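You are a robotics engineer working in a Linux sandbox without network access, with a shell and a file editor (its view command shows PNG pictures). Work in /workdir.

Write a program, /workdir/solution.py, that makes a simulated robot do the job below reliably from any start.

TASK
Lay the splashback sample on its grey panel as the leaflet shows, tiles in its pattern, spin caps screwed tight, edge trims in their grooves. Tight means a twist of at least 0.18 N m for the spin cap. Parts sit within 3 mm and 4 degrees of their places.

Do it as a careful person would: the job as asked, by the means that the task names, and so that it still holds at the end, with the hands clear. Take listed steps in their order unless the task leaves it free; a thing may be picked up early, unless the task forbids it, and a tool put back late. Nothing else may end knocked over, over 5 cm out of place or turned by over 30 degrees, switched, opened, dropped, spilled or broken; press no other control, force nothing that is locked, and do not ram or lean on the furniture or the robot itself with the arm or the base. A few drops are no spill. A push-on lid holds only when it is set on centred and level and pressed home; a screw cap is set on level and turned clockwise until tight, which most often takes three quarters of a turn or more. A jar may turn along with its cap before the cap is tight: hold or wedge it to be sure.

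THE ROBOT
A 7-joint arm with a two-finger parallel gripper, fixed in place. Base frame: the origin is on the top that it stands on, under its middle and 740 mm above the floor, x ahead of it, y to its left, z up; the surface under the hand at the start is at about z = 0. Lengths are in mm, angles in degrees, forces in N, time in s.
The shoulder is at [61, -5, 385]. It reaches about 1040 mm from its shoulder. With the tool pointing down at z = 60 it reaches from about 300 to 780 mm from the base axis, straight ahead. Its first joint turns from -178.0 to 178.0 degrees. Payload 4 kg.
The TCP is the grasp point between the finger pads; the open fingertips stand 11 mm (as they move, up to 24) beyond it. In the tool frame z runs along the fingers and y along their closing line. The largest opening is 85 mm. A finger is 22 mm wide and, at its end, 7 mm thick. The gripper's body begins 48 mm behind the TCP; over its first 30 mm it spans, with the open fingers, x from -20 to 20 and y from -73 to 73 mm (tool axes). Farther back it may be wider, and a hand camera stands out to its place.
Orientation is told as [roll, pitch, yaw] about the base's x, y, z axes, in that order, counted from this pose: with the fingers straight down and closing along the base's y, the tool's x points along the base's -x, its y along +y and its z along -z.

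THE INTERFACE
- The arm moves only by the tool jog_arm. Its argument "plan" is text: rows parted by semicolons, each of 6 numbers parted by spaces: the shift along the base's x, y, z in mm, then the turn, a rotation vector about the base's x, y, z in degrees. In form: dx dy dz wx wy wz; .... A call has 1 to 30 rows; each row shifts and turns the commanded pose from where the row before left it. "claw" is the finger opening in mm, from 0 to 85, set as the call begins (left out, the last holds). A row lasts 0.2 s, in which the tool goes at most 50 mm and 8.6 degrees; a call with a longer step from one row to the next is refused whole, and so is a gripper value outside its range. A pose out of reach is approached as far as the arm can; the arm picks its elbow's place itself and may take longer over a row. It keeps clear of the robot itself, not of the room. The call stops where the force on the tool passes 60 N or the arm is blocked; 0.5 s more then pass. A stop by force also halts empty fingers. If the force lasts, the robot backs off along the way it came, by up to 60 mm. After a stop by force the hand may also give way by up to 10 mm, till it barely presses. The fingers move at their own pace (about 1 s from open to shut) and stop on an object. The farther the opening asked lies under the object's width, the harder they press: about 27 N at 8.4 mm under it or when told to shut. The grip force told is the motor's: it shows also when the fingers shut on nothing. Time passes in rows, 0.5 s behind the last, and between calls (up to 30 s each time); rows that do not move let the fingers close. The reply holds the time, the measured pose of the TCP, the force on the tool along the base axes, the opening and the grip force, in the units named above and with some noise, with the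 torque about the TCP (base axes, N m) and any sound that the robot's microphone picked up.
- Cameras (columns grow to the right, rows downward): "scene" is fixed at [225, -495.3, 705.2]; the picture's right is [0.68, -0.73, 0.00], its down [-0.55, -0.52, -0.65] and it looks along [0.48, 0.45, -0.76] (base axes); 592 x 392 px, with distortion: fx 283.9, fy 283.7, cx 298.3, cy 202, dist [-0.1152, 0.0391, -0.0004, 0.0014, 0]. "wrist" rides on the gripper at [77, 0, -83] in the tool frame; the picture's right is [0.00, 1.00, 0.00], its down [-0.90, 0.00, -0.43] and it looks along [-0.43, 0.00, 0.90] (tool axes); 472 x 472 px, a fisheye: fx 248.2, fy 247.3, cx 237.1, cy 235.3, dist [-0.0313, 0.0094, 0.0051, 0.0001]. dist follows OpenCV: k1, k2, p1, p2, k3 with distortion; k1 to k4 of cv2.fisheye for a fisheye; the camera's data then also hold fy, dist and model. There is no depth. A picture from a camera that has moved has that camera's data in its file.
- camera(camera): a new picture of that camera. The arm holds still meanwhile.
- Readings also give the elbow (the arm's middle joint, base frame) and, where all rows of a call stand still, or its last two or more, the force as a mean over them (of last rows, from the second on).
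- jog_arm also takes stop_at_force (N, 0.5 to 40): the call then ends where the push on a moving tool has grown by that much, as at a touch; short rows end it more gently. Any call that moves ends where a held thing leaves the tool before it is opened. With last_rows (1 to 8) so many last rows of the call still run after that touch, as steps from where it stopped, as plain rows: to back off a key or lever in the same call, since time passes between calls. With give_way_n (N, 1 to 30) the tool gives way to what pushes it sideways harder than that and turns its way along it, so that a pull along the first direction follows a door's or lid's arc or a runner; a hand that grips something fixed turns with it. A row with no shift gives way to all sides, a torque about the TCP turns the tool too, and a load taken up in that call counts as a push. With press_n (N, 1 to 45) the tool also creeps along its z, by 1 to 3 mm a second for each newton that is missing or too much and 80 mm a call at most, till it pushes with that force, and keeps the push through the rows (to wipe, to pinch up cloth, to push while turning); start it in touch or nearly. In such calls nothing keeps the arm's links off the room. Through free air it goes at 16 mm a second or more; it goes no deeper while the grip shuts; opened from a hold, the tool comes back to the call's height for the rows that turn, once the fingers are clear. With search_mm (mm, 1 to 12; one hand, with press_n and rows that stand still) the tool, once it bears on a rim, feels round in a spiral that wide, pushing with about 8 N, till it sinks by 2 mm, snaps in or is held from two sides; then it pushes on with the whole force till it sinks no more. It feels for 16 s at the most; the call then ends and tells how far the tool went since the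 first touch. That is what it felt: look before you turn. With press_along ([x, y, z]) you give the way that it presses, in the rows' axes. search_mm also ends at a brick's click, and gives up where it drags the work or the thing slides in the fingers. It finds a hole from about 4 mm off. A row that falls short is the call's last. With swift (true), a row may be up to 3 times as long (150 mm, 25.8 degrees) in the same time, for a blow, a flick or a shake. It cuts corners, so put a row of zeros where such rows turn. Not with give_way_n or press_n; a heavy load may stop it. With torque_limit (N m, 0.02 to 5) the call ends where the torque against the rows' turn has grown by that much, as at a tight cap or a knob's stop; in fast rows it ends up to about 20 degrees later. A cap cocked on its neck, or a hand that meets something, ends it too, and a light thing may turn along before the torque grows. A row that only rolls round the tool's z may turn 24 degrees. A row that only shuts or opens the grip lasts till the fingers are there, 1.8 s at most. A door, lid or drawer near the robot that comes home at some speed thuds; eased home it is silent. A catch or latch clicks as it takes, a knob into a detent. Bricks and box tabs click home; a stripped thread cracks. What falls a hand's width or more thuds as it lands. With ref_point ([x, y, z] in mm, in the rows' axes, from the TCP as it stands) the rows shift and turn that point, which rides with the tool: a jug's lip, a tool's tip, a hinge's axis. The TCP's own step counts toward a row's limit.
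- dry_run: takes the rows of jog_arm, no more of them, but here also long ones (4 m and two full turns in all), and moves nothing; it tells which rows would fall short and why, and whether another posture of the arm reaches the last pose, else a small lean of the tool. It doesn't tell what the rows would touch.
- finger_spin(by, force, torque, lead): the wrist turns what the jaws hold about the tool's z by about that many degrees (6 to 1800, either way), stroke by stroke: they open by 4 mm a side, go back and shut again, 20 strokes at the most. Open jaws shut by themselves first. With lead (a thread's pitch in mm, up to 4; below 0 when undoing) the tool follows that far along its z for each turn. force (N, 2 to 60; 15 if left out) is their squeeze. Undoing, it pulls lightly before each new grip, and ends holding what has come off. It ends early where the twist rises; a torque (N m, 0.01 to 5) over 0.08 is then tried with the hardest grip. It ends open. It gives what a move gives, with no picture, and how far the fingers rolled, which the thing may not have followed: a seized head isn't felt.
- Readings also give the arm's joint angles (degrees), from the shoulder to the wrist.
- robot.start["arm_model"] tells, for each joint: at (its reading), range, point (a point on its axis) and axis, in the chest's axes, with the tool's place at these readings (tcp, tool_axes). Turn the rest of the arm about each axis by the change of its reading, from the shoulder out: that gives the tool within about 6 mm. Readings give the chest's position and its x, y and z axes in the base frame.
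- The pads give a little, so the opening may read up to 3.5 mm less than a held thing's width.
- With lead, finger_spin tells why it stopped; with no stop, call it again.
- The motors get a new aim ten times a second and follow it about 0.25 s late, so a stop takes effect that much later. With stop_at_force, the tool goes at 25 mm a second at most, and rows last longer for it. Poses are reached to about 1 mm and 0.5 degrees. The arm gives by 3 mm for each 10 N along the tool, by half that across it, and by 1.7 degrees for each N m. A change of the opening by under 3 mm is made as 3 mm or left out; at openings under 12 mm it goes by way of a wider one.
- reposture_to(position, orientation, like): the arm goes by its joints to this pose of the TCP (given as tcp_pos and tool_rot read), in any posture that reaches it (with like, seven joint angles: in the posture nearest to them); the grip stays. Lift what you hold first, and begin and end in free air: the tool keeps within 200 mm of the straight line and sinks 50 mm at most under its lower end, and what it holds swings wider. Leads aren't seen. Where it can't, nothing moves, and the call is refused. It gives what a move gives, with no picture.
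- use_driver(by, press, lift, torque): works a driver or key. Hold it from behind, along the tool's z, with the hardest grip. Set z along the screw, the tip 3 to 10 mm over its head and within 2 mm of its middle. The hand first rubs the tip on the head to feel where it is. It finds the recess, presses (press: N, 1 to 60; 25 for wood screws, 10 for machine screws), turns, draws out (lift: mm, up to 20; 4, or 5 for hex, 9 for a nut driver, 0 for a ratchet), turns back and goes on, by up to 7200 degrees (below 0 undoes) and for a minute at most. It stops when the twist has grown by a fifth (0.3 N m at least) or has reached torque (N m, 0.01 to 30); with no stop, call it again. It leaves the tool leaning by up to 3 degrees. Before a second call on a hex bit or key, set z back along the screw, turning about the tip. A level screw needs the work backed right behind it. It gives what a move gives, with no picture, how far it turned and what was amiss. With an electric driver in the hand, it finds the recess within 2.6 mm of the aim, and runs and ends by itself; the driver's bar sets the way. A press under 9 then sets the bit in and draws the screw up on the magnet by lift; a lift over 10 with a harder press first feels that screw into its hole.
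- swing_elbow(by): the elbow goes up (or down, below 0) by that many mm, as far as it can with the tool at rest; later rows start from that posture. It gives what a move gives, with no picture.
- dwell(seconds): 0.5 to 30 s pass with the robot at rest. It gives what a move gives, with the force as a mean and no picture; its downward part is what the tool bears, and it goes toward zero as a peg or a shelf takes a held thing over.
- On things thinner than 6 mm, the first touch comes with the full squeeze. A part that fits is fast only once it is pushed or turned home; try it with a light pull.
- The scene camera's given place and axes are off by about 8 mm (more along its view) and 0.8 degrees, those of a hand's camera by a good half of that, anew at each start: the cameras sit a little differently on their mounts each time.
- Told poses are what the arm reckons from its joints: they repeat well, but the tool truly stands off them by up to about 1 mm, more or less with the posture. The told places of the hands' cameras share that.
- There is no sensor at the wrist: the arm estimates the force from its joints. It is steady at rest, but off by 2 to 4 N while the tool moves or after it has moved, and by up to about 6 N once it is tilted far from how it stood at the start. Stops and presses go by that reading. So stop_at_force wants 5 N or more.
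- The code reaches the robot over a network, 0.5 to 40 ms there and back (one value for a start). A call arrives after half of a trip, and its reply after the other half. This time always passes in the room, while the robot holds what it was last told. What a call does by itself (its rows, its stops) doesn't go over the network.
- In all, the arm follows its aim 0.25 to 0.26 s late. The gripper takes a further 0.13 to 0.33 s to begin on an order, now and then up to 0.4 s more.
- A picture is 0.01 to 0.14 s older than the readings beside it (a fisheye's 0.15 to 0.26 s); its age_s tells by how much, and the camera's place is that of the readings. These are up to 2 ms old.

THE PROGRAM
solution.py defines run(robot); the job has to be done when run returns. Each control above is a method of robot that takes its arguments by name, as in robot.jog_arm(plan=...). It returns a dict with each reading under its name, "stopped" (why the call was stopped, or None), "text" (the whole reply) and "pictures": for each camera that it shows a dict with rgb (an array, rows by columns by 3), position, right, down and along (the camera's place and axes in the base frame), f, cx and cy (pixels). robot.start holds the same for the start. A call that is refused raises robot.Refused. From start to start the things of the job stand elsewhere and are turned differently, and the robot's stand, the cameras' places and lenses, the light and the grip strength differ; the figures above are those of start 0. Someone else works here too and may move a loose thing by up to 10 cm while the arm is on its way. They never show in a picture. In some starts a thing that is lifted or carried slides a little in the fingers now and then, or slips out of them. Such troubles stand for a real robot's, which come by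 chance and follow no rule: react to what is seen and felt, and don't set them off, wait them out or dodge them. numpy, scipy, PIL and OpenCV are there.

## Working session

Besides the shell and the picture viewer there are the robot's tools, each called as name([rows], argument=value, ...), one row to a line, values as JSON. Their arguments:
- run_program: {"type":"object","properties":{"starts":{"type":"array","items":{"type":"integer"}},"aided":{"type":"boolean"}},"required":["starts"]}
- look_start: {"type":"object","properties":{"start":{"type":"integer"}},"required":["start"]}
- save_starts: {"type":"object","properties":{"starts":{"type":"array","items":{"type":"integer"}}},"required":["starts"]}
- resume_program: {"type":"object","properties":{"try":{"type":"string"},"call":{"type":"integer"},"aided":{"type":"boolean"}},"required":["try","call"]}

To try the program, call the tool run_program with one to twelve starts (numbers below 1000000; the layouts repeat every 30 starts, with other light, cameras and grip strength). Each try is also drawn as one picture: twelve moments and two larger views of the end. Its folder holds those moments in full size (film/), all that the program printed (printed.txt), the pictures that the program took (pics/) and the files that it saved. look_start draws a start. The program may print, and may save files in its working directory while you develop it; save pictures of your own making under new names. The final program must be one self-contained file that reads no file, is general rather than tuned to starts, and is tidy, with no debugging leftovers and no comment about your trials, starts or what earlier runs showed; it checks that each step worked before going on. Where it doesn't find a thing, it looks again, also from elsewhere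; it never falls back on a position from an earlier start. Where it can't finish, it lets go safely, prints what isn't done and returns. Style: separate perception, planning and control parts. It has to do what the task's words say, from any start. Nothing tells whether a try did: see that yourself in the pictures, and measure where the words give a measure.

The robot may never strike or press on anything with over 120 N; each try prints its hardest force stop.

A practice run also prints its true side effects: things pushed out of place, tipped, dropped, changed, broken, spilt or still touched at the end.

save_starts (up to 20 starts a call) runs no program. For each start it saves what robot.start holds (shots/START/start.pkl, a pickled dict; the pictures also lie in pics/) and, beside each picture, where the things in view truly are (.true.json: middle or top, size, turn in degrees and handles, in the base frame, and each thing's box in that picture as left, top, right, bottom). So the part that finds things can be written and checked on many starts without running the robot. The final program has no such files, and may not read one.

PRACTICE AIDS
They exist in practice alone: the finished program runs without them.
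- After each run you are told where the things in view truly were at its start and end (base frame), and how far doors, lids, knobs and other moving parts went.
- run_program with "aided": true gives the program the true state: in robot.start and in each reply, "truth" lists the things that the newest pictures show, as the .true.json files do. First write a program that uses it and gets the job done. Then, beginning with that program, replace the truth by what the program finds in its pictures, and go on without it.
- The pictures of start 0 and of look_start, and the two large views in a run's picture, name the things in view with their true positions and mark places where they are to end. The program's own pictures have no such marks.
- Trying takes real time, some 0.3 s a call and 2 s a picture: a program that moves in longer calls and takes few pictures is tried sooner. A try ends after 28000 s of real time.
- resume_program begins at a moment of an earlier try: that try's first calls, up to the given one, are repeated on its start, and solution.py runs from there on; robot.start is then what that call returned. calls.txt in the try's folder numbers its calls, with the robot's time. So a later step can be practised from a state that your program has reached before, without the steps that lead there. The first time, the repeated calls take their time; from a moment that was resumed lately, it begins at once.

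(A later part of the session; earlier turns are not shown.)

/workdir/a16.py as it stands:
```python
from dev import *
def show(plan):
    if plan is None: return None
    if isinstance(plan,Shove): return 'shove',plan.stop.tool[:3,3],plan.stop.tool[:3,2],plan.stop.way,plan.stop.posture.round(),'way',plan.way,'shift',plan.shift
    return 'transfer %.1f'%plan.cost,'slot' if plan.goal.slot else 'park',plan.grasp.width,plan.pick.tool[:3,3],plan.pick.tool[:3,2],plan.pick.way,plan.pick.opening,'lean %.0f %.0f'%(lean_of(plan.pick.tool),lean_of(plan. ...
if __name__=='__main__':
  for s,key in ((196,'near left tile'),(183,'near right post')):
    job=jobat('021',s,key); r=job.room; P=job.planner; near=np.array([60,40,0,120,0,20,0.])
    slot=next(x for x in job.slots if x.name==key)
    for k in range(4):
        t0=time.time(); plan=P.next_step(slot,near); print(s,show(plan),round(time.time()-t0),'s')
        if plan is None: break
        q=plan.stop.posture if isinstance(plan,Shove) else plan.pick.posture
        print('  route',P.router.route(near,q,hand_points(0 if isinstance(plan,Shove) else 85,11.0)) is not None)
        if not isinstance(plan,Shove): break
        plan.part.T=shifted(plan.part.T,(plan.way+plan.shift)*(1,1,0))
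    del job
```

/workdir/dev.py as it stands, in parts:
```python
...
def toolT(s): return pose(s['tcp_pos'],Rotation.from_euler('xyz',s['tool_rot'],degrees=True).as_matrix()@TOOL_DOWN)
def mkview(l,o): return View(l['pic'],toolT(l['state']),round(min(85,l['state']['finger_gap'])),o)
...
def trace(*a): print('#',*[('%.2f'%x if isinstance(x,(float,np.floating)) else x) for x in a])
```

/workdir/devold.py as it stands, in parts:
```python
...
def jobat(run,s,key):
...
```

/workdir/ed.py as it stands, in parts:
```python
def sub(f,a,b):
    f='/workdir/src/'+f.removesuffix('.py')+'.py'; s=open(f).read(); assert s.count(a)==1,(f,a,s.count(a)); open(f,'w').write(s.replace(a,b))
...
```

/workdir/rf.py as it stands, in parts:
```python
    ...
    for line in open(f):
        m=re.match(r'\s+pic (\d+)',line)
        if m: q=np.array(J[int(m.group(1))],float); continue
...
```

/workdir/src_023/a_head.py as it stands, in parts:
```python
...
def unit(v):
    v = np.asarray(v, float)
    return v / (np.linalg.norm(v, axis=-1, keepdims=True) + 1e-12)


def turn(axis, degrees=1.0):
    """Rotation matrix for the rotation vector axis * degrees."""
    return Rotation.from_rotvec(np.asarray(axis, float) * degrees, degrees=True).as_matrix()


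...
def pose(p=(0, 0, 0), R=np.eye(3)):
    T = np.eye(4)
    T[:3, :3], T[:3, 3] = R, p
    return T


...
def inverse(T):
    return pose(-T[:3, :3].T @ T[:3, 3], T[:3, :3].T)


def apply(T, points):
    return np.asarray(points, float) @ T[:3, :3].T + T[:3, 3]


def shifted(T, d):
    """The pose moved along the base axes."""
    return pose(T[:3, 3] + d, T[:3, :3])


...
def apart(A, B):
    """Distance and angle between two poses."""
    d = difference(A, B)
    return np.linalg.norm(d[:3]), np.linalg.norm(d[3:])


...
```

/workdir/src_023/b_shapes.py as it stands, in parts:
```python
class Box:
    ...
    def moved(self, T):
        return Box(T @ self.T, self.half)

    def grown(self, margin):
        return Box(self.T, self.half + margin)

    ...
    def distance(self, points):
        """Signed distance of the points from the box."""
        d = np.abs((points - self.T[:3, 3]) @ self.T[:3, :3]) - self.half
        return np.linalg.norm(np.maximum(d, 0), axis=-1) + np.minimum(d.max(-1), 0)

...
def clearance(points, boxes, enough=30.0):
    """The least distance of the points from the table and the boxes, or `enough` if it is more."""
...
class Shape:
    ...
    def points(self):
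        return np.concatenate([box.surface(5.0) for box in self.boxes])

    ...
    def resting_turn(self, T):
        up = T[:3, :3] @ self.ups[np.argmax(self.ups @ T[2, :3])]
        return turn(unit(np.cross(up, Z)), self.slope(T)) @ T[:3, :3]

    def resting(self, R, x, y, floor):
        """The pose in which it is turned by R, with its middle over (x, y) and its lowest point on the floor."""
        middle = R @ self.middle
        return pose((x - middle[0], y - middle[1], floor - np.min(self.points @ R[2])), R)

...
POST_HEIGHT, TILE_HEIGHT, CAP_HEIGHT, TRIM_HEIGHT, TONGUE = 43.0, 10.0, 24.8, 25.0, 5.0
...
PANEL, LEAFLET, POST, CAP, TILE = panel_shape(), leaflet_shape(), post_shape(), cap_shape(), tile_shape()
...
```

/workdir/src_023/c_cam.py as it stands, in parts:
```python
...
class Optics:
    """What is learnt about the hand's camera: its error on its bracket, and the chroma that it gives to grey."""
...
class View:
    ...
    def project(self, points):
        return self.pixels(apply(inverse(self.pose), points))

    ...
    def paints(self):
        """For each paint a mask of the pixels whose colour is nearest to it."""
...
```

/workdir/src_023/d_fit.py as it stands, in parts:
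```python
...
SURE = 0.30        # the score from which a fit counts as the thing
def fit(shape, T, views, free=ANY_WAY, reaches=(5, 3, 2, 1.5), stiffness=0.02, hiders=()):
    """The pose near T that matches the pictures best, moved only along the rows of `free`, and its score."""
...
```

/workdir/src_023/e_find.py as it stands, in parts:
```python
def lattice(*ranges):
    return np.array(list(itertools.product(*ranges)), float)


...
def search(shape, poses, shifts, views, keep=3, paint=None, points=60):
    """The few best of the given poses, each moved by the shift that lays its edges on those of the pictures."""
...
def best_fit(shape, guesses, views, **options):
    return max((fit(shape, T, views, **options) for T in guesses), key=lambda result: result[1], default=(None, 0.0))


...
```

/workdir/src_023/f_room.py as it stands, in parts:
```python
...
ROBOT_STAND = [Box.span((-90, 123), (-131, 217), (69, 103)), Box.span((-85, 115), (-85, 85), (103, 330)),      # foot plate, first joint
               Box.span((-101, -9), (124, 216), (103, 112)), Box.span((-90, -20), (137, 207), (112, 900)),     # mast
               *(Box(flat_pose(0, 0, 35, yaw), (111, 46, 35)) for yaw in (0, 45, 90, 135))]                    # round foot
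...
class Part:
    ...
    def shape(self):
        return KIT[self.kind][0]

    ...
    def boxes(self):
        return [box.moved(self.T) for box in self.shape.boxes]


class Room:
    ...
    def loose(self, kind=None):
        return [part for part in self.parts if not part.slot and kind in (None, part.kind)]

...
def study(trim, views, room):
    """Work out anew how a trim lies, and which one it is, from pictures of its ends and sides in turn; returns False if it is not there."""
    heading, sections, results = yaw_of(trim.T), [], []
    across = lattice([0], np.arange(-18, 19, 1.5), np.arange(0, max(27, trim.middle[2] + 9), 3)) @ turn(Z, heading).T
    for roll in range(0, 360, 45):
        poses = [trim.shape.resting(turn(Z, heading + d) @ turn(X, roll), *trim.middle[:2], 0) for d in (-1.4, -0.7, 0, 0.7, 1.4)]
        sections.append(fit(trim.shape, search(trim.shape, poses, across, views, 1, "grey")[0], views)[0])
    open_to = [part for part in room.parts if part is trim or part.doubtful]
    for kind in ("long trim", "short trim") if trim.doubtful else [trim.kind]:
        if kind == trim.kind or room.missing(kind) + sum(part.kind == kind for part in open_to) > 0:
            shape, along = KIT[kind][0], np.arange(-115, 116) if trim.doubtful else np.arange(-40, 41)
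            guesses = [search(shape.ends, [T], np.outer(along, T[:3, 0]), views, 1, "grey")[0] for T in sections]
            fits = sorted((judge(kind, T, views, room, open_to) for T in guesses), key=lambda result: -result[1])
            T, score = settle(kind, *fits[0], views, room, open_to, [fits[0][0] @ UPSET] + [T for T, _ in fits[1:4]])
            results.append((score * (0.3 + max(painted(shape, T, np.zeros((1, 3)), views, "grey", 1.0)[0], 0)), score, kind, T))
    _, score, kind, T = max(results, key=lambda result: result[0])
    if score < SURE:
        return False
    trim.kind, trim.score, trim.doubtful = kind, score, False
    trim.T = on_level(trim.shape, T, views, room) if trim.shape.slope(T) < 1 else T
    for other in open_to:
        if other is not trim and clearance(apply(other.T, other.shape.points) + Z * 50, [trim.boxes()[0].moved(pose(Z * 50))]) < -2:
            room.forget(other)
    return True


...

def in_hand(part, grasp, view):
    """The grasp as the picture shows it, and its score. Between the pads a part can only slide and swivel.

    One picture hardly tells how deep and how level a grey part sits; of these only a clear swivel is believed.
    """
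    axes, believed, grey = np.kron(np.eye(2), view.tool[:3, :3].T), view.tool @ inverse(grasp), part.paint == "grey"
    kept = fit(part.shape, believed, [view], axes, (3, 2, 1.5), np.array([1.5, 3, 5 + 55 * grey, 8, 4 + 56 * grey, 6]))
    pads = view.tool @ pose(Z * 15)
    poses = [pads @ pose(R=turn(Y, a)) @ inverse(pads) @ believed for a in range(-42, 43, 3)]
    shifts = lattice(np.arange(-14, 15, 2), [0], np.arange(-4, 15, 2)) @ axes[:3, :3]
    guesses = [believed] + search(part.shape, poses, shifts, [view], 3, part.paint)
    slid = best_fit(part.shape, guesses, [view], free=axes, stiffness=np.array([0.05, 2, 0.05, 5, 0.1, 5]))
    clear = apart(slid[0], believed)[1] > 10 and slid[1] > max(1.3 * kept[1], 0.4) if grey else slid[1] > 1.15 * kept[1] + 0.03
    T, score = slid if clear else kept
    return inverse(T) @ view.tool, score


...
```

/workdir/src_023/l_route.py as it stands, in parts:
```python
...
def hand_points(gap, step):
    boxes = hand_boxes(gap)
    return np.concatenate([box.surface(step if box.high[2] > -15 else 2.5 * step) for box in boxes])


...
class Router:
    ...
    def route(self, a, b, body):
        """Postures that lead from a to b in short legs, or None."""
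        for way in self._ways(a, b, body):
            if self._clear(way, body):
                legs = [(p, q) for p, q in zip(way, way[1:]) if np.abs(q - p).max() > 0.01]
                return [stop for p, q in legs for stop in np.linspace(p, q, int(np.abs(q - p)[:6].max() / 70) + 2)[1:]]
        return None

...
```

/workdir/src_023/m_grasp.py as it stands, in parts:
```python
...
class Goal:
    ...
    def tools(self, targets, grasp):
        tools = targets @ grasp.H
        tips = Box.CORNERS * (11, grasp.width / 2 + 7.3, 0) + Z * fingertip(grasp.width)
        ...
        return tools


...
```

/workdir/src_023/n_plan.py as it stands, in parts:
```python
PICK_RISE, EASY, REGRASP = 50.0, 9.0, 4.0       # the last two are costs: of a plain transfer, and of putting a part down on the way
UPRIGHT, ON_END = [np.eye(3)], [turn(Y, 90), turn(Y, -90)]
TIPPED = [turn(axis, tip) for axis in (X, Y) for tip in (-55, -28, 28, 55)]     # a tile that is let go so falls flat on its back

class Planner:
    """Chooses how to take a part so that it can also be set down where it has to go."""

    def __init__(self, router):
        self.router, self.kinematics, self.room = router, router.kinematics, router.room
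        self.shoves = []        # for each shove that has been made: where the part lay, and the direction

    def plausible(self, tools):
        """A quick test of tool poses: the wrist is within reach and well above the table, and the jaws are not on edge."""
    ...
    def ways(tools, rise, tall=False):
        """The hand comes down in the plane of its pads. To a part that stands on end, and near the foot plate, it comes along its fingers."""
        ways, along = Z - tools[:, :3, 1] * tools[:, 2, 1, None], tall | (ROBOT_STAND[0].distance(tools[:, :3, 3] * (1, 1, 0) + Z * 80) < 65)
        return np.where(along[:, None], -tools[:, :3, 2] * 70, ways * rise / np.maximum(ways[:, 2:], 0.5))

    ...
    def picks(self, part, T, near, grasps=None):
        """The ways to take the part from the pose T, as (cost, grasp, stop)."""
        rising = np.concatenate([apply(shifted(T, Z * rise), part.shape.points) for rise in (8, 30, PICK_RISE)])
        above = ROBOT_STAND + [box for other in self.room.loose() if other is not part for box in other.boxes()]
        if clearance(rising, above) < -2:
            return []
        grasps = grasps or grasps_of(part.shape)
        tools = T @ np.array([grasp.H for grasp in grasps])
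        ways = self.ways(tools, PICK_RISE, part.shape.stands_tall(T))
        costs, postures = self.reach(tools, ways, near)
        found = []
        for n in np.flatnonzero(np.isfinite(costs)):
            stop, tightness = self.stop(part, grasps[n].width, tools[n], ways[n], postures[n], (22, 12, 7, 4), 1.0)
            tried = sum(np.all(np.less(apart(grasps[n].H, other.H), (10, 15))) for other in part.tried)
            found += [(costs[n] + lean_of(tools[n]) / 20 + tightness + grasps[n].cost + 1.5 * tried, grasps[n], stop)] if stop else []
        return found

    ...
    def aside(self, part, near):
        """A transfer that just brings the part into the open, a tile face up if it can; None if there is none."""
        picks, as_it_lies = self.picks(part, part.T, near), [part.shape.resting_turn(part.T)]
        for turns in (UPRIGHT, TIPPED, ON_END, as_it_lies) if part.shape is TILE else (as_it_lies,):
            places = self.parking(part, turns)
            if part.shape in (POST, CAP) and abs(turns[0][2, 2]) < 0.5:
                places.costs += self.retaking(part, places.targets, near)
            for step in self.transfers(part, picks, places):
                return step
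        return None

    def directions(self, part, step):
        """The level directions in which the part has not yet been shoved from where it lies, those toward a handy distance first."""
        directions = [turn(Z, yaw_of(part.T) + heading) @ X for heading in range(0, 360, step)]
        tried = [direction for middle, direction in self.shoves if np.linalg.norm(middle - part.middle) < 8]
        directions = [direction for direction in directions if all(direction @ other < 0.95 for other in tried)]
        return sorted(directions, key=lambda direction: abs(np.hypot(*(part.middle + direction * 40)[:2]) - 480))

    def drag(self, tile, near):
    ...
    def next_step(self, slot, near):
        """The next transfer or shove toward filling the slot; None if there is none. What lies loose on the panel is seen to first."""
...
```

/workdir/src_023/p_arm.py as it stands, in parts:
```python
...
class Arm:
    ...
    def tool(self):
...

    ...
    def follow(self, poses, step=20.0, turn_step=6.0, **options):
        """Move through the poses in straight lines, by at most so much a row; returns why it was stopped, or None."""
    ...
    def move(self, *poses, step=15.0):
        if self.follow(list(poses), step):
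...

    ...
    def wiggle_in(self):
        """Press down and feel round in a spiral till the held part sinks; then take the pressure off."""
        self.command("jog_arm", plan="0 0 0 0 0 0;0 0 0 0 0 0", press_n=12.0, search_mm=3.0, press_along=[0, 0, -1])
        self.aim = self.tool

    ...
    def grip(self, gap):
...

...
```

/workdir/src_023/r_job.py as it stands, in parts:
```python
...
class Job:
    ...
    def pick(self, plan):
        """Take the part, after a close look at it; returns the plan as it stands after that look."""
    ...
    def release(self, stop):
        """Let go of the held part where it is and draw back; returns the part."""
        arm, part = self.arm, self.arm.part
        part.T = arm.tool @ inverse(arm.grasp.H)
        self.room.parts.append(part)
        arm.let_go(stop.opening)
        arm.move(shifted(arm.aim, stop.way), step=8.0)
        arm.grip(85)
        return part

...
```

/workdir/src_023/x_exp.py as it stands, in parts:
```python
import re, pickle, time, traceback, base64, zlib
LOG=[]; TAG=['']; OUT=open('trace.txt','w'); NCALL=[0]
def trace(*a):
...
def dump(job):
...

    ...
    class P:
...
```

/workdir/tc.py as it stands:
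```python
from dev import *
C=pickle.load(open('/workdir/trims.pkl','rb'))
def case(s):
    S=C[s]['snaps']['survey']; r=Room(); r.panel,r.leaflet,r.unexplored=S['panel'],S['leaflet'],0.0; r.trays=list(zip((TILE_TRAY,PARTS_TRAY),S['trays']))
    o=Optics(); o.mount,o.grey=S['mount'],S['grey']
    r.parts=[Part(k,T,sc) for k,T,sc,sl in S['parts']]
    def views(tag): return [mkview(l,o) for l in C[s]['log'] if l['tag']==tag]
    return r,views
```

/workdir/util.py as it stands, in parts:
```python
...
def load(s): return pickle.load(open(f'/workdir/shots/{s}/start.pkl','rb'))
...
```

```bash
cd /workdir; cat > a26.py <<'E'
from dev import *
import re
cases=[]
for f in sorted(glob.glob('runs/02[123]_start*/trace.txt')):
    L=open(f).read().split('\n'); found=[]; cur=None
    for l in L:
        m=re.match(r'# pick cap \[(.*?)\] ([\d.]+)',l)
        if m: cur=dict(mid=np.array(m[1].split(),float),tilt=float(m[2])); continue
        if l.startswith('# pick') or l.startswith('# TROUBLE') or l.startswith('# ====='): cur=None
        if cur is None: continue
        m=re.match(r"\s+\d+ jog_ [\d.]+ \[(.*?)\] \[(.*?)\].*'claw': 0.0",l)
        if m: cur['tool']=toolT(dict(tcp_pos=eval(m[1]),tool_rot=eval(m[2])))
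        m=re.match(r'   pic (\d+)',l)
        if m: cur['pic']=int(m[1])
        if l.startswith('# sight') and 'tool' in cur: cur['line']=l; found.append(cur); cur=None
    R=pickle.load(open(f.replace('trace.txt','log.pkl'),'rb'))
    for c in found:
        t=c['tool']; y=t[:3,1]
        if c['tilt']<1: Rm=np.eye(3)
        elif abs(c['tilt']-90)<1: z=unit(np.cross(y,Z)); Rm=np.c_[np.cross(y,z),y,z]
        else: continue
        T=pose(c['mid']-Rm@CAP.middle,Rm); l=R['log'][c['pic']]
        cases.append(dict(name=f[5:17],H=inverse(T)@t,l={k:l[k] for k in('pic','state')},mount=R['mount'],grey=R['grey'],line=c['line'],i=c['pic']))
    del R
pickle.dump(cases,open('capsights.pkl','wb')); print(len(cases))
E
python3 a26.py; grep -n -A14 "^def painted" src/e_find.py; grep -n -A24 "^def search" src/e_find.py
cat > a27.py <<'E'
from dev import *
def silhouette(T,view):
    ring=np.array([turn(Z,a)@X for a in range(0,360,15)])
    def fill(p): return cv2.fillConvexPoly(np.zeros(view.clear.shape,np.uint8),cv2.convexHull(np.round(view.project(apply(T,p))*8).astype(np.int32)),1,shift=3)
    hull=fill(np.r_[ring*13.6,ring*13.6+Z*CAP_HEIGHT]); body=hull*(1-fill(ring*8.4)*fill(ring*8.4+Z*CAP_HEIGHT))*view.clear
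    return hull,body
for c in pickle.load(open('capsights.pkl','rb')):
    o=Optics(); o.mount,o.grey=c['mount'],c['grey']; view=mkview(c['l'],o); grasp=c['H']
    axes, believed = np.kron(np.eye(2), view.tool[:3, :3].T), view.tool @ inverse(grasp)
    kept = fit(CAP, believed, [view], axes, (3, 2, 1.5), np.array([1.5, 3, 5 , 8, 4, 6]))
    pads = view.tool @ pose(Z * 15)
    poses = [pads @ pose(R=turn(Y, a)) @ inverse(pads) @ believed for a in range(-42, 43, 3)]
    shifts = lattice(np.arange(-14, 15, 2), [0], np.arange(-4, 15, 2)) @ axes[:3, :3]
    guesses = [believed] + search(CAP, poses, shifts, [view], 3, 'red')
    slid = best_fit(CAP, guesses, [view], free=axes, stiffness=np.array([0.05, 2, 0.05, 5, 0.1, 5]))
    (h0,b0),(h1,b1),(h2,b2)=[silhouette(T,view) for T in (believed,kept[0],slid[0])]; red=view.paints['red']*cv2.dilate(h0|h1|h2,np.ones((15,15)))
    iou=[np.sum(b*red)/np.sum(np.maximum(b,red)) for b in (b0,b1,b2)]
    d1,d2=apart(kept[0],believed),apart(slid[0],believed); take=slid[1]>1.15*kept[1]+0.03
    if take or iou[1]<0.75 or d1[0]>2.5: print(c['name'],c['i'],'kept %.2f (%.1f mm %.0f) slid %.2f (%.1f mm %.0f) iou %.2f %.2f %.2f'%(kept[1],*d1,slid[1],*d2,*iou),'TAKE'*take)
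E
python3 a27.py
```

```text
161
7:def painted(shape, T, shifts, views, paint, strictness=0.3):
8-    """For each shift, the share of the shape's upper faces that shows the paint, less what shows it beyond its ends."""
9-    def share(points):
10-        pixels = [view.project(points + shifts[:, None]) for view in views]
11-        return sum(sample(view.paints[paint], at).sum(1) for view, at in zip(views, pixels)) \
12-            / (1 + sum(sample(view.clear, at).sum(1) for view, at in zip(views, pixels)))
13-
14-    return share(shape.skin(T)) - (strictness * share(apply(T, shape.beyond)) if len(shape.beyond) else 0)
15-
16-
17-def search(shape, poses, shifts, views, keep=3, paint=None, points=60):
18-    """The few best of the given poses, each moved by the shift that lays its edges on those of the pictures."""
19-    results = []
20-    for T in poses:
21-        colour = painted(shape, T, shifts, views, paint) if paint else np.zeros(len(shifts))
17:def search(shape, poses, shifts, views, keep=3, paint=None, points=60):
18-    """The few best of the given poses, each moved by the shift that lays its edges on those of the pictures."""
19-    results = []
20-    for T in poses:
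21-        colour = painted(shape, T, shifts, views, paint) if paint else np.zeros(len(shifts))
22-        likely = colour >= colour.max() - 0.25
23-        total, seen = np.zeros(np.sum(likely)), 0.1 * points * len(views)
24-        for view in views:
25-            edges = shape.visible(apply(inverse(T), view.pose[:3, 3]))
26-            edges = edges[::len(edges) // points + 1]
27-            if len(edges):
28-                at = apply(T, edges[:, 0])
29-                dx, dy = unit(view.project(apply(T, edges[:, 0] + 0.2 * edges[:, 1])) - view.project(at)).T
30-                pixels = view.project(at + shifts[likely, None])
31-                total = total + np.einsum("snk,nk->s", sample(view.grain, pixels), np.c_[dx * dx - dy * dy, 2 * dx * dy])
32-                seen = seen + sample(view.clear, pixels).sum(1)
33-        merit = total / seen + 0.7 * colour[likely]
34-        results.append((merit.max(), shifted(T, shifts[likely][merit.argmax()])))
35-    return [T for _, T in sorted(results, key=lambda result: -result[0])[:keep]]
36-
37-
38-def facing(views, point, count):
39-    """The nearest few pictures that show the point."""
40-    around = point + lattice((-12, 12), (-12, 12), [0])
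41-    return sorted((view for view in views if view.shows(around).all()), key=lambda view: np.linalg.norm(view.pose[:3, 3] - point))[:count]
021_start190 177 kept 0.32 (0.7 mm 0) slid 0.41 (13.3 mm 3) iou 0.91 0.91 0.93 TAKE
021_start190 203 kept 0.32 (0.6 mm 0) slid 0.43 (13.3 mm 2) iou 0.91 0.91 0.92 TAKE
021_start190 276 kept 0.26 (0.3 mm 0) slid 0.28 (2.2 mm 3) iou 0.71 0.71 0.75 
021_start191 164 kept 0.41 (0.5 mm 0) slid 0.53 (5.7 mm 12) iou 0.89 0.89 0.74 TAKE
021_start193 162 kept 0.50 (0.4 mm 0) slid 0.69 (2.8 mm 1) iou 0.94 0.95 0.96 TAKE
021_start193 182 kept 0.41 (0.2 mm 0) slid 0.55 (2.6 mm 2) iou 0.96 0.95 0.97 TAKE
021_start193 204 kept 0.38 (0.1 mm 0) slid 0.52 (2.8 mm 2) iou 0.96 0.96 0.98 TAKE
021_start193 226 kept 0.40 (0.2 mm 0) slid 0.51 (2.1 mm 2) iou 0.95 0.96 0.98 TAKE
021_start193 248 kept 0.43 (0.3 mm 0) slid 0.55 (2.7 mm 1) iou 0.96 0.95 0.97 TAKE
021_start193 295 kept 0.44 (0.6 mm 0) slid 0.54 (3.2 mm 2) iou 0.96 0.95 0.97 TAKE
021_start193 312 kept 0.30 (0.2 mm 0) slid 0.44 (6.1 mm 2) iou 0.93 0.92 0.96 TAKE
021_start193 340 kept 0.39 (0.6 mm 0) slid 0.53 (3.6 mm 2) iou 0.96 0.96 0.98 TAKE
021_start193 357 kept 0.34 (0.5 mm 0) slid 0.46 (5.9 mm 2) iou 0.92 0.92 0.95 TAKE
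021_start197 181 kept 0.52 (1.1 mm 0) slid 0.63 (2.8 mm 0) iou 0.94 0.96 0.98 TAKE
021_start198 183 kept 0.44 (0.7 mm 0) slid 0.61 (3.1 mm 1) iou 0.94 0.96 0.97 TAKE
021_start199 146 kept 0.51 (0.6 mm 0) slid 0.63 (2.7 mm 1) iou 0.95 0.96 0.97 TAKE
021_start202 169 kept 0.45 (0.7 mm 0) slid 0.63 (4.1 mm 0) iou 0.93 0.94 0.97 TAKE
022_start210 173 kept 0.36 (0.4 mm 0) slid 0.52 (14.4 mm 25) iou 0.78 0.77 0.53 TAKE
022_start213 143 kept 0.47 (0.5 mm 0) slid 0.61 (2.9 mm 0) iou 0.94 0.95 0.97 TAKE
022_start213 153 kept 0.49 (0.3 mm 0) slid 0.63 (2.4 mm 1) iou 0.95 0.95 0.97 TAKE
022_start218 175 kept 0.46 (0.4 mm 0) slid 0.62 (4.6 mm 1) iou 0.96 0.96 0.98 TAKE
022_start218 190 kept 0.26 (0.6 mm 0) slid 0.31 (4.1 mm 0) iou 0.71 0.73 0.72 
022_start223 185 kept 0.51 (1.0 mm 0) slid 0.64 (2.4 mm 1) iou 0.92 0.97 0.98 TAKE
022_start223 205 kept 0.37 (0.2 mm 0) slid 0.52 (4.4 mm 1) iou 0.95 0.95 0.97 TAKE
022_start223 222 kept 0.42 (0.5 mm 0) slid 0.51 (1.5 mm 2) iou 0.75 0.76 0.74 TAKE
022_start228 148 kept 0.47 (0.6 mm 0) slid 0.59 (2.8 mm 0) iou 0.93 0.93 0.95 TAKE
022_start228 158 kept 0.45 (0.3 mm 0) slid 0.57 (2.8 mm 0) iou 0.96 0.96 0.97 TAKE
022_start230 167 kept 0.46 (0.4 mm 0) slid 0.56 (1.7 mm 2) iou 0.95 0.95 0.96 TAKE
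022_start230 177 kept 0.29 (0.3 mm 0) slid 0.51 (6.2 mm 11) iou 0.86 0.88 0.74 TAKE
022_start234 175 kept 0.33 (0.3 mm 0) slid 0.53 (1.5 mm 3) iou 0.93 0.93 0.94 TAKE
022_start234 196 kept 0.19 (0.6 mm 0) slid 0.31 (3.2 mm 2) iou 0.68 0.68 0.71 TAKE
022_start236 215 kept 0.29 (0.1 mm 0) slid 0.42 (0.8 mm 3) iou 0.93 0.93 0.94 TAKE
023_start244 222 kept 0.24 (0.7 mm 0) slid 0.35 (6.0 mm 2) iou 0.67 0.70 0.71 TAKE
023_start246 168 kept 0.48 (0.2 mm 0) slid 0.59 (2.6 mm 0) iou 0.94 0.95 0.97 TAKE
023_start263 166 kept 0.51 (0.6 mm 0) slid 0.62 (2.9 mm 0) iou 0.95 0.96 0.97 TAKE
023_start264 170 kept 0.37 (0.5 mm 0) slid 0.53 (2.8 mm 3) iou 0.92 0.93 0.95 TAKE
023_start264 187 kept 0.16 (1.1 mm 0) slid 0.37 (2.4 mm 1) iou 0.73 0.77 0.74 TAKE
023_start264 202 kept 0.33 (0.4 mm 0) slid 0.47 (6.0 mm 32) iou 0.77 0.76 0.65 TAKE
023_start264 213 kept 0.41 (0.7 mm 0) slid 0.52 (2.5 mm 2) iou 0.90 0.91 0.90 TAKE
023_start264 218 kept 0.41 (0.3 mm 0) slid 0.51 (2.8 mm 0) iou 0.94 0.94 0.97 TAKE
023_start267 154 kept 0.49 (0.6 mm 0) slid 0.63 (2.9 mm 0) iou 0.93 0.93 0.95 TAKE
023_start268 192 kept 0.46 (0.4 mm 0) slid 0.62 (3.4 mm 0) iou 0.94 0.95 0.98 TAKE
023_start269 161 kept 0.50 (0.5 mm 0) slid 0.61 (2.3 mm 2) iou 0.93 0.94 0.96 TAKE
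```

```bash
cd /workdir; for f in runs/02[123]_*/trace.txt; do grep -v "^   pic\|^#" $f | grep -A2 "search_mm" | awk -v f=${f:5:12} '{s=$0; gsub(/[\[\],]/," ",s); split(s,a," "); if ($0~/search_mm/){n=0;F=a[11]" "a[12]" "a[13]} n++; x[n]=a[4];y[n]=a[5];z[n]=a[6]; g[n]=a[17]; if(n==3) printf "%s F %s | d %.1f %.1f %.1f g %s\n",f,F,x[3]-x[1],y[3]-y[1],z[3]-z[1],g[3]}'; done | head -40
```

```text
021_start183 F -1.2 0.0 1.3 | d 0.0 0.0 30.2 g 22.6
021_start190 F 2.3 -1.6 -0.6 | d -0.3 0.2 29.7 g 21.6
021_start193 F -1.1 1.4 1.5 | d -0.4 0.0 30.2 g 21.6
021_start193 F 0.4 1.2 2.3 | d -0.3 0.3 29.8 g 21.6
021_start193 F -0.5 0.3 1.1 | d 0.2 -0.4 30.0 g 21.6
021_start194 F 0.7 3.7 -0.1 | d -0.2 0.2 30.0 g 22.4
021_start194 F 3.4 3.4 9.4 | d -3.7 0.2 27.4 g 22.4
021_start195 F -0.8 -0.9 0.9 | d 0.5 0.0 30.7 g 22.4
021_start195 F 0.0 -0.7 0.5 | d -0.1 0.0 30.4 g 21.6
021_start196 F 2.0 2.6 1.6 | d 0.1 0.2 29.4 g 23.5
021_start196 F 0.1 1.8 0.4 | d 0.3 0.0 29.9 g 22.5
021_start197 F 0.6 -0.4 -0.8 | d 0.2 0.0 30.3 g 21.7
021_start199 F 1.6 -2.3 0.7 | d -0.4 0.1 30.3 g 21.6
021_start202 F 0.4 0.3 -0.4 | d 0.1 -0.1 30.4 g 21.6
021_start202 F -0.8 -1.0 0.1 | d -0.1 0.0 29.9 g 21.6
022_start213 F -1.7 0.3 0.2 | d -0.2 -0.4 29.8 g 22.3
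022_start213 F -0.3 -0.5 1.5 | d 0.1 0.1 30.2 g 22.3
022_start219 F -0.8 -0.3 2.8 | d -0.1 0.2 29.9 g 22.4
022_start219 F 0.9 1.7 2.4 | d -0.1 0.1 29.5 g 22.4
022_start223 F 1.6 -0.2 0.9 | d 0.3 0.3 30.3 g 22.1
022_start223 F 1.1 1.1 -2.1 | d 1.1 0.1 30.3 g 22.1
022_start226 F -0.1 -2.0 10.6 | d -0.2 -0.2 27.5 g 22.0
022_start228 F 1.2 -1.9 2.3 | d 0.0 0.3 29.8 g 21.4
022_start229 F -0.6 -1.4 0.8 | d -0.3 -0.3 29.9 g 21.8
022_start230 F -0.3 -2.4 0.1 | d 0.0 1.0 30.8 g 21.6
022_start231 F -1.6 0.2 -0.2 | d 0.1 0.2 29.7 g 21.6
022_start234 F 0.4 0.7 -0.2 | d -0.5 0.0 30.0 g 21.6
022_start234 F 0.6 1.7 0.1 | d 0.1 0.0 30.0 g 21.6
022_start236 F -0.4 1.3 0.3 | d -0.5 -0.2 30.4 g 21.5
022_start236 F 0.9 -2.5 0.7 | d 0.4 1.1 30.1 g 21.5
023_start241 F 5.6 2.1 9.8 | d -6.0 -1.8 26.9 g 22.4
023_start241 F 1.2 -1.1 0.6 | d -0.6 -0.6 30.0 g 22.4
023_start242 F 0.2 -2.5 0.2 | d -0.4 0.8 30.2 g 21.4
023_start244 F -0.6 -0.8 0.7 | d -0.3 0.1 30.3 g 21.6
023_start245 F 0.1 -1.4 1.0 | d 0.0 0.1 30.3 g 22.3
023_start252 F -0.5 -1.4 1.1 | d 0.0 -0.1 29.8 g 21.6
023_start264 F 0.2 -0.3 -2.6 | d -0.1 0.0 30.7 g 22.4
023_start264 F 0.1 1.2 -0.6 | d 0.5 -0.2 30.0 g 22.4
023_start267 F 0.6 0.6 -0.2 | d -0.1 0.0 29.8 g 21.5
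023_start268 F -2.9 0.8 1.2 | d -0.2 -0.5 29.8 g 21.6
```

```bash
cd /workdir; cat > /tmp/e.py <<'E'
from ed import *
sub('n_plan','''        rising = np.concatenate([apply(shifted(T, Z * rise), part.shape.points) for rise in (8, 30, PICK_RISE)])
        above = ROBOT_STAND + [box for other in self.room.loose() if other is not part for box in other.boxes()]
        if clearance(rising, above) < -2:
            return []
''','''        points, above = apply(T, part.shape.points), [box for other in self.room.loose() if other is not part for box in other.boxes()]
        if clearance(np.concatenate([points + Z * rise for rise in (8, 30, PICK_RISE)]), above) < -2:
            return []
''')
sub('n_plan','''        for n in np.flatnonzero(np.isfinite(costs)):
            stop, tightness = self.stop(part, grasps[n].width''','''        for n in np.flatnonzero(np.isfinite(costs)):
            if clearance(np.concatenate([points + ways[n] * share + Z * 10 for share in (0, 0.5, 1)]), ROBOT_STAND, 1) < 1:
                continue
            stop, tightness = self.stop(part, grasps[n].width''')
sub('n_plan','''        picks, as_it_lies = self.picks(part, part.T, near), [part.shape.resting_turn(part.T)]
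        for turns in (UPRIGHT, TIPPED, ON_END, as_it_lies) if part.shape is TILE else (as_it_lies,):
''','''        picks, as_it_lies = self.picks(part, part.T, near), ([part.shape.resting_turn(part.T)], [part.T[:3, :3]])
        for turns in (UPRIGHT, TIPPED, ON_END) * (part.shape is TILE) + as_it_lies:
''')
sub('n_plan','''        """The level directions in which the part has not yet been shoved from where it lies, those toward a handy distance first."""
''','''        """The level directions in which the part has not yet been shoved from where it lies, those toward a handy distance first.

        None of them leads toward the robot's foot plate from near by.
        """
''')
sub('n_plan','''        directions = [direction for direction in directions if all(direction @ other < 0.95 for other in tried)]
''','''        directions = [direction for direction in directions if all(direction @ other < 0.95 for other in tried)
                      and from_plate(part.middle + np.outer((20, 50, 110), direction)).min() > min(from_plate(part.middle) + 3, 45)]
''')
sub('n_plan','''tall | (ROBOT_STAND[0].distance(tools[:, :3, 3] * (1, 1, 0) + Z * 80) < 65)''','''tall | (from_plate(tools[:, :3, 3]) < 65)''')
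sub('n_plan','''class Planner:''','''def from_plate(points):
    """The level distance of points from the robot's foot plate."""
    return ROBOT_STAND[0].moved(pose(-Z * 86)).grown((0, 0, 500)).distance(points)


class Planner:''')
sub('f_room','''def in_hand(part, grasp, view):''','''def red_overlaps(caps, view):
    """For each of some poses of a cap, how well its outline agrees with the red in the picture."""
    def filled(T, radius, heights):
        rims = view.project(apply(T, [turn(Z, angle) @ X * radius + Z * z for angle in range(0, 360, 15) for z in heights]))
        return cv2.fillConvexPoly(np.zeros_like(view.clear), cv2.convexHull(np.round(rims).astype(np.int32)), 1)

    bodies = [filled(T, 13.6, (0, CAP_HEIGHT)) * (1 - filled(T, 8.4, [0]) * filled(T, 8.4, [CAP_HEIGHT])) * view.clear for T in caps]
    red = view.paints["red"] * cv2.dilate(np.max(bodies, 0), np.ones((15, 15)))
    return np.array([np.sum(body * red) / (np.sum(np.maximum(body, red)) + 1) for body in bodies])


def in_hand(part, grasp, view):''')
sub('f_room','''    T, score = slid if clear else kept
''','''    if clear and part.shape is CAP:
        clear = np.diff(red_overlaps([kept[0], slid[0]], view))[0] > -0.04
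    T, score = slid if clear else kept
''')
sub('f_room','''    if score < SURE:
        return False
    trim.kind''','''    if score < 1.2 * SURE:
        return False
    trim.kind''')
sub('p_arm','till the held part sinks; then take the pressure off.','till the held part sinks.')
sub('r_job','''        arm.move(shifted(arm.aim, stop.way), step=8.0)
        arm.grip(85)
        return part''','''        arm.follow([shifted(arm.aim, stop.way)], 8.0)
        arm.grip(85)
        return part''')
E
PYTHONPATH=. python3 /tmp/e.py; sed -n '/^class Box/,/^def clearance/p' src/b_shapes.py; cat > a24.py <<'E'
from a16 import *
near=np.array([0,40,0,120,0,20,0.])
for key in ('near right cap',951,979):
    job=jobat('023',265,key); r=job.room; P=job.planner
    cap=r.loose('cap')[0]; slot=next(x for x in job.slots if x.name=='near right cap'); t0=time.time()
    plan=P.next_step(slot,near); print(cap.middle,show(plan),round(time.time()-t0))
    if plan and not isinstance(plan,Shove):
        print('  ',plan.target[:3,2],plan.target[:3,3],P.router.route(near,plan.pick.posture,hand_points(85,11.0)) is not None,P.router.route(plan.pick.posture,plan.place.posture,np.r_[hand_points(27,11.0),apply(inverse(plan.grasp.H),CAP.points[::3])]) is not None)
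r.parts=[cap]; r.trays=[]
for y in range(260,-200,-20):
    print('%5d'%y,' '.join('%3d'%len(P.picks(cap,CAP.resting(np.eye(3),x,y,0),near)) for x in range(-100,260,20)))
print('     ',' '.join('%3d'%x for x in range(-100,260,20)))
E
python3 a24.py
```

```text
class Box:
    """A box: its pose and half its size."""
    CORNERS = np.array(list(itertools.product((-1, 1), repeat=3)), float)

    def __init__(self, T, half):
        self.T, self.half = T, np.array(half, float)
        reach = np.abs(T[:3, :3]) @ self.half
        self.low, self.high = T[:3, 3] - reach, T[:3, 3] + reach

    @staticmethod
    def span(x, y, z):
        ends = np.array([x, y, z], float)
        return Box(pose(ends.mean(1)), np.abs(ends[:, 1] - ends[:, 0]) / 2)

    @staticmethod
    def bar(a, b, width, thickness):
        """A bar between two points (y, z) of the plane x = 0."""
        d = np.subtract(b, a)
        R = turn(X, -np.degrees(np.arctan2(d[0], d[1])))
        return Box(pose(np.r_[0, np.add(a, b) / 2], R), (width / 2, thickness / 2, np.hypot(*d) / 2 + thickness / 2))

    def moved(self, T):
        return Box(T @ self.T, self.half)

    def grown(self, margin):
        return Box(self.T, self.half + margin)

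    def corners(self):
        return apply(self.T, self.CORNERS * self.half)

    def _grid(self, step, bounds):
        ticks = [np.linspace(-1, 1, int(np.ceil(2 * h / step)) + 1) for h in self.half]
        grid = np.stack(np.meshgrid(*ticks), -1).reshape(-1, 3)
        return apply(self.T, grid[np.sum(np.abs(grid) > 0.999, 1) >= bounds] * self.half)

    def outline(self, step):
        return self._grid(step, 2)

    def surface(self, step):
        return self._grid(step, 1)

    def distance(self, points):
        """Signed distance of the points from the box."""
        d = np.abs((points - self.T[:3, 3]) @ self.T[:3, :3]) - self.half
        return np.linalg.norm(np.maximum(d, 0), axis=-1) + np.minimum(d.max(-1), 0)

    def hides(self, points, eye):
        """Whether the box lies between the eye and each point."""
        local, eye = apply(inverse(self.T), points), apply(inverse(self.T), eye)
        half, ray = self.half - 0.15, eye - local + 1e-9
        a, b = (-half - local) / ray, (half - local) / ray
        return np.maximum(np.minimum(a, b).max(1), 0) < np.minimum(np.maximum(a, b).min(1), 1)


def clearance(points, boxes, enough=30.0):
[148.5  -50.83  16.08] ('transfer 6.8', 'park', 27.3, array([160.1 , -54.91,  32.02]), array([-0.58,  0.2 , -0.79]), array([ 40.32, -14.17,  55.44]), 49, 'lean 38 38') 2
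   [-0.36  0.13  0.92] [ 80.38 465.4    5.02] True True
[  94.23 -140.25   12.4 ] ('transfer 8.7', 'slot', 27.3, array([  94.33, -148.42,   37.44]), array([-0.  ,  0.34, -0.94]), array([  0.29, -23.94,  65.78]), 49, 'lean 20 20') 2
   [0. 0. 1.] [265.22 124.23  34.  ] True True
[  -4.2  -119.83   12.4 ] None 60
  260  48  49  56  57  61  67  73  84  88  96 100 125 155 180  16   0   0   0
  240  21  23  24  27  27  29  40  48  48  48  56  84 124 146   4   0   0   0
  220   7   7   5   5   5   5   8   8   8   8  12  40  80 104   0   0   0   0
  200   0   0   0   0   0   0   0   0   0   0   0   3  48  72   0   0   0   0
  180   0   0   0   0   0   0   0   0   0   0   0   2  36  60   0   0   0   0
  160   0   0   0   0   0   0   0   0   0   0   0   2  28  40   0   0   0   0
  140   0   0   0   0   0   0   0   0   0   0   0   2  28  34   0   0   0   0
  120   0   0   0   0   0   0   0   0   0   0   0   2  21  24   0   0   0   0
  100   0   0   0   0   0   0   0   0   0   0   0   0  14  16   0   0   0   0
   80   0   0   0   0   0   0   0   0   0   0   0   0  14  10   0   0   0   0
   60   0   0   0   0   0   0   0   0   0   0   0   0  14   8   0   0   0   0
   40   0   0   0   0   0   0   0   0   0   0   0   0  16   6   0   0   0   0
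   20   0   0   0   0   0   0   0   0   0   0   0   0  16   6   0   0   0   0
    0   0   0   0   0   0   0   0   0   0   0   0   0  16  14   0   0   0   0
  -20   0   0   0   0   0   0   0   0   0   0   0   0  16  24  22  18  30  31
  -40   0   0   0   0   0   0   0   0   0   0   0   0  18  28  63  82 116 136
  -60   0   0   0   0   0   0   0   0   0   0   0   1  18  28  66  86 112 146
  -80   0   0   0   0   0   0   0   0   0   0   0   3  18  38  64  94 114 158
 -100   0   0   0   0   0   0   0   0   0   0   1   3  23  51  73 102 136 162
 -120   0   1   0   0   0   0   0   0   0   0   1  16  46  73  99 114 152 178
 -140  22  21  19  19  17  17  17  17  17  19  24  51  78  96 123 147 171 196
 -160  54  55  55  53  50  50  50  50  50  52  61  82 107 135 157 171 189 261
 -180  97  93  95  94  92  96  96  91  88  91 107 129 159 177 185 201 258 273
      -100 -80 -60 -40 -20   0  20  40  60  80 100 120 140 160 180 200 220 240
```

```bash
cd /workdir; cat tp2.py
```

```text
from tc import *
src=open('tp.py').read(); exec(src[src.index('PAT='):src.index("if __name__")])
for s in (map(int,sys.argv[2:]) if sys.argv[2:] else sorted(C)):
    r,views=case(s)
    for n,p in enumerate(r.parts):
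        if p.shape.ends: study(p,views('trim%d'%n),r)
    simulate(s,r,False,sys.argv[1]); sys.stdout.flush()
```

```bash
cd /workdir; sed -n 30,200p src/a_head.py; sed -n '68,200p' src/b_shapes.py
```

```text
    return Rotation.from_rotvec(np.asarray(axis, float) * degrees, degrees=True).as_matrix()


def turn_vector(R):
    return Rotation.from_matrix(R).as_rotvec(degrees=True)


def pose(p=(0, 0, 0), R=np.eye(3)):
    T = np.eye(4)
    T[:3, :3], T[:3, 3] = R, p
    return T


def flat_pose(x, y, z, yaw):
    return pose((x, y, z), turn(Z, yaw))


def inverse(T):
    return pose(-T[:3, :3].T @ T[:3, 3], T[:3, :3].T)


def apply(T, points):
    return np.asarray(points, float) @ T[:3, :3].T + T[:3, 3]


def shifted(T, d):
    """The pose moved along the base axes."""
    return pose(T[:3, 3] + d, T[:3, :3])


def yaw_of(T):
    return np.degrees(np.arctan2(T[1, 0], T[0, 0]))


def tilt_of(T):
    return np.degrees(np.arccos(np.clip(T[2, 2], -1, 1)))


def difference(A, B):
    """Shift and rotation vector, in base axes, that take pose A to pose B."""
    return np.r_[B[:3, 3] - A[:3, 3], turn_vector(B[:3, :3] @ A[:3, :3].T)]


def apart(A, B):
    """Distance and angle between two poses."""
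    d = difference(A, B)
    return np.linalg.norm(d[:3]), np.linalg.norm(d[3:])


def between(A, B, share):
    d = difference(A, B) * share
    return pose(A[:3, 3] + d[:3], turn(d[3:]) @ A[:3, :3])


def pointing_down(p, yaw):
    return pose(p, turn(Z, yaw) @ TOOL_DOWN)


def fingertip(gap):
    """How far the fingertips stand beyond the TCP; they swing forward as they shut."""
    return np.sqrt(57.15 ** 2 - (gap / 2 - 5.3) ** 2) - 32.4

CAMERA, CAMERA_AXIS = np.array([77.0, 0.0, -83.0]), np.array([-0.43, 0.0, 0.90])     # the hand's camera, in the tool frame


@functools.lru_cache(None)
def hand_boxes(gap):
    """The hand in the tool frame: pads, finger links, body, then the three things fixed to the wrist."""
    tip, y = fingertip(gap), gap / 2
    knuckle = np.array([y + 7.4, tip - 50])
    crank = np.array([65.0 + 3 * (85 - gap) / 85, -92 + 0.27 * (85 - gap)])
    boxes = []
    for s in (1, -1):
        mirror = np.array([s, 1])
        boxes += [Box.span((-11, 11), (s * y, s * (y + 7.3)), (tip - 38, tip)),
                  Box.span((-8, 8), (s * (y + 7), s * (y + 13.5)), (tip - 45, tip - 9)),
                  Box.bar(mirror * knuckle, mirror * (knuckle + [18, -7]), 30, 15),
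                  Box.bar(mirror * knuckle, mirror * [12.7, -83], 39, 13),
                  Box.bar(mirror * (knuckle + [18, -7]), mirror * crank, 36, 14)]
    return boxes + [Box.span((-30, 30), (-43, 43), (-100, -68)), Box.span((-39, 39), (-45, 45), (-175, -84)),
                    Box.span((38, 104), (-24, 24), (-122, -72)), Box.span((-60, -38), (-30, 30), (-140, -82)),
                    Box.span((38, 92), (-48, 48), (-185, -135))]


class Shape:
    """A rigid thing: boxes for its bulk, and points on the edges that a camera can see.

    Each edge point has a direction along the edge, the normals of its two faces, a direction in
    which the picture gets brighter, and one that leads into its first face if that is wide and of
    one colour. The last two are zero where they are not known.
    """

    def __init__(self, name, boxes, step=2.0):
        self.name, self.boxes, self.step = name, boxes, step
        self.hiders, self.bore = boxes, 0.0
        self.edges = np.zeros((0, 6, 3))
        self.rounded = np.zeros(0, bool)
        self.beyond = np.zeros((0, 3))      # points just off its ends, where its colour must stop
        self.ends = self.ridge = None       # of a trim, shapes with just the edges at its ends, and those of a tongue on its top
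        self.ups = np.r_[np.eye(3), -np.eye(3)]     # the directions that may point up when it rests on a level floor

    def points(self):
        return np.concatenate([box.surface(5.0) for box in self.boxes])

    def middle(self):
        return (self.points.min(0) + self.points.max(0)) / 2

    def stands_tall(self, T):
        return np.ptp(self.points @ T[2, :3]) > 90

    def skin(self, T):
        """Points well inside the faces that look up when the thing lies at the pose T."""
        axis = np.argmax(np.abs(T[2, :3]) * (1, 1, 2.5 if self.name == "tile" else 1))
        up, points = np.eye(3)[axis] * np.sign(T[2, axis]), []
        for box in self.boxes:
            inner = Box(box.T, np.maximum(box.half - 2.5, 0.01)).surface(max(4.0, box.half.max() / 6))
            height = inner @ up
            points.append(inner[height > height.max() - 0.1] + 2 * up)
        points = np.concatenate(points)
        return apply(T, points[np.hypot(*points[:, :2].T) >= self.bore])

    def slope(self, T):
        """The angle between the pose T and the nearest one in which the thing can rest on a level floor."""
        return np.degrees(np.arccos(min(np.max(self.ups @ T[2, :3]), 1)))

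    def resting_turn(self, T):
        up = T[:3, :3] @ self.ups[np.argmax(self.ups @ T[2, :3])]
        return turn(unit(np.cross(up, Z)), self.slope(T)) @ T[:3, :3]

    def resting(self, R, x, y, floor):
        """The pose in which it is turned by R, with its middle over (x, y) and its lowest point on the floor."""
        middle = R @ self.middle
        return pose((x - middle[0], y - middle[1], floor - np.min(self.points @ R[2])), R)

    def line(self, a, b, face=Z, other=Z, brighter=(0, 0, 0), inward=(0, 0, 0), rounded=False):
        a, b = np.array(a, float), np.array(b, float)
        count = max(1, int(round(np.linalg.norm(b - a) / self.step)))
        points = a + np.outer((np.arange(count) + 0.5) / count, b - a)
        rest = np.tile([unit(b - a), face, other, brighter, inward], (count, 1, 1))
        self.edges = np.r_[self.edges, np.concatenate([points[:, None], rest], 1)]
        self.rounded = np.r_[self.rounded, np.full(count, rounded)]

    def rectangle(self, x, y, z, dark=False, plain=False):
        """The outline of a flat mark, which may be darker than its surroundings, or wide and of one colour."""
        for s, u, v in zip((-1, 1), x, y):
            self.line((u, y[0], z), (u, y[1], z), brighter=dark * s * X, inward=plain * -s * X)
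            self.line((x[0], v, z), (x[1], v, z), brighter=dark * s * Y, inward=plain * -s * Y)

    def box_edges(self, box, keep=lambda middle: True, bevel=0.0):
        """The box's edges; with a bevel, the two faces at an edge each end that much short of it."""
        for axis, s, t in itertools.product(range(3), (-1, 1), (-1, 1)):
            along, u, v = np.roll(np.eye(3), -axis, 0) * [[1], [s], [t]]
            middle, reach = box.T[:3, 3] + (u + v) * box.half, along * (box.half - bevel)
            for face, other, inward in ((u, u, v), (v, v, u)) if bevel else ((u, v, u),):
                if keep(middle):
                    self.line(middle - bevel * inward - reach, middle - bevel * inward + reach, face, other)

    def visible(self, eye):
        """The edge points that show from the eye, which is given in the thing's frame."""
        sight = unit(eye - self.edges[:, 0])
        a, b = np.sum(sight * self.edges[:, 2], 1), np.sum(sight * self.edges[:, 3], 1)
        edges = self.edges.copy()
        edges[a < 0.25, 5] = 0
        edges = edges[np.where(self.rounded, a * b < 0, np.maximum(a, b) > 0.12)]
        for box in self.hiders:
            edges = edges[~box.hides(edges[:, 0], eye)]
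        return edges


# The panel's frame lies in its top face: x along it, y from the worktop edge to the leaflet.
# A part's frame lies in the middle of its underside, with z up and x along its length.
PANEL_TOP, TRAY_TOP, POCKET, POCKET_DEPTH = 24.0, 9.0, 27.2, 5.0
PITCH = np.array([104.0, 54.0])
POCKETS = [PITCH * (i, j) / 2 for j in (1, -1) for i in (-1, 1)]
SHORT_GROOVES, LONG_GROOVE, GROOVE_WIDTH = [(-161.1, -0.8), (161.1, -0.8)], (0, 85.9), 4.2
POST_HEIGHT, TILE_HEIGHT, CAP_HEIGHT, TRIM_HEIGHT, TONGUE = 43.0, 10.0, 24.8, 25.0, 5.0
BISCUIT = 3.0                       # a tile's sides are bare up to this height
UPSET = pose(Z * (TRIM_HEIGHT + TONGUE), turn(X, 180))      # leaves a trim's bar in place, with the tongue on its other side
END_FOR_END = pose(Z * CAP_HEIGHT, turn(Y, 180))            # leaves a cap in place, the other way up
SHEET = pose(R=turn(X, 60))         # the leaflet's face, from the middle of its foot


def panel_shape():
    shape = Shape("panel", [Box.span((-175, 175), (-105, 105), (-PANEL_TOP, 0))], 3.0)
    ends = np.array([-0.5, 0.5])
    for x, y in POCKETS:
        shape.rectangle(x + POCKET * ends, y + POCKET * ends, 0, dark=True)
    for x, y in SHORT_GROOVES:
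        shape.rectangle(x + GROOVE_WIDTH * ends, y + 136.8 * ends, 0, dark=True)
    shape.rectangle(281.3 * ends, LONG_GROOVE[1] + GROOVE_WIDTH * ends, 0, dark=True)
    shape.rectangle((-55.4, 55.4), (-102.7, -88.2), 0)
    shape.step = 6.0
    shape.rectangle((-175.3, 175.3), (-105, 105.1), 0)
```

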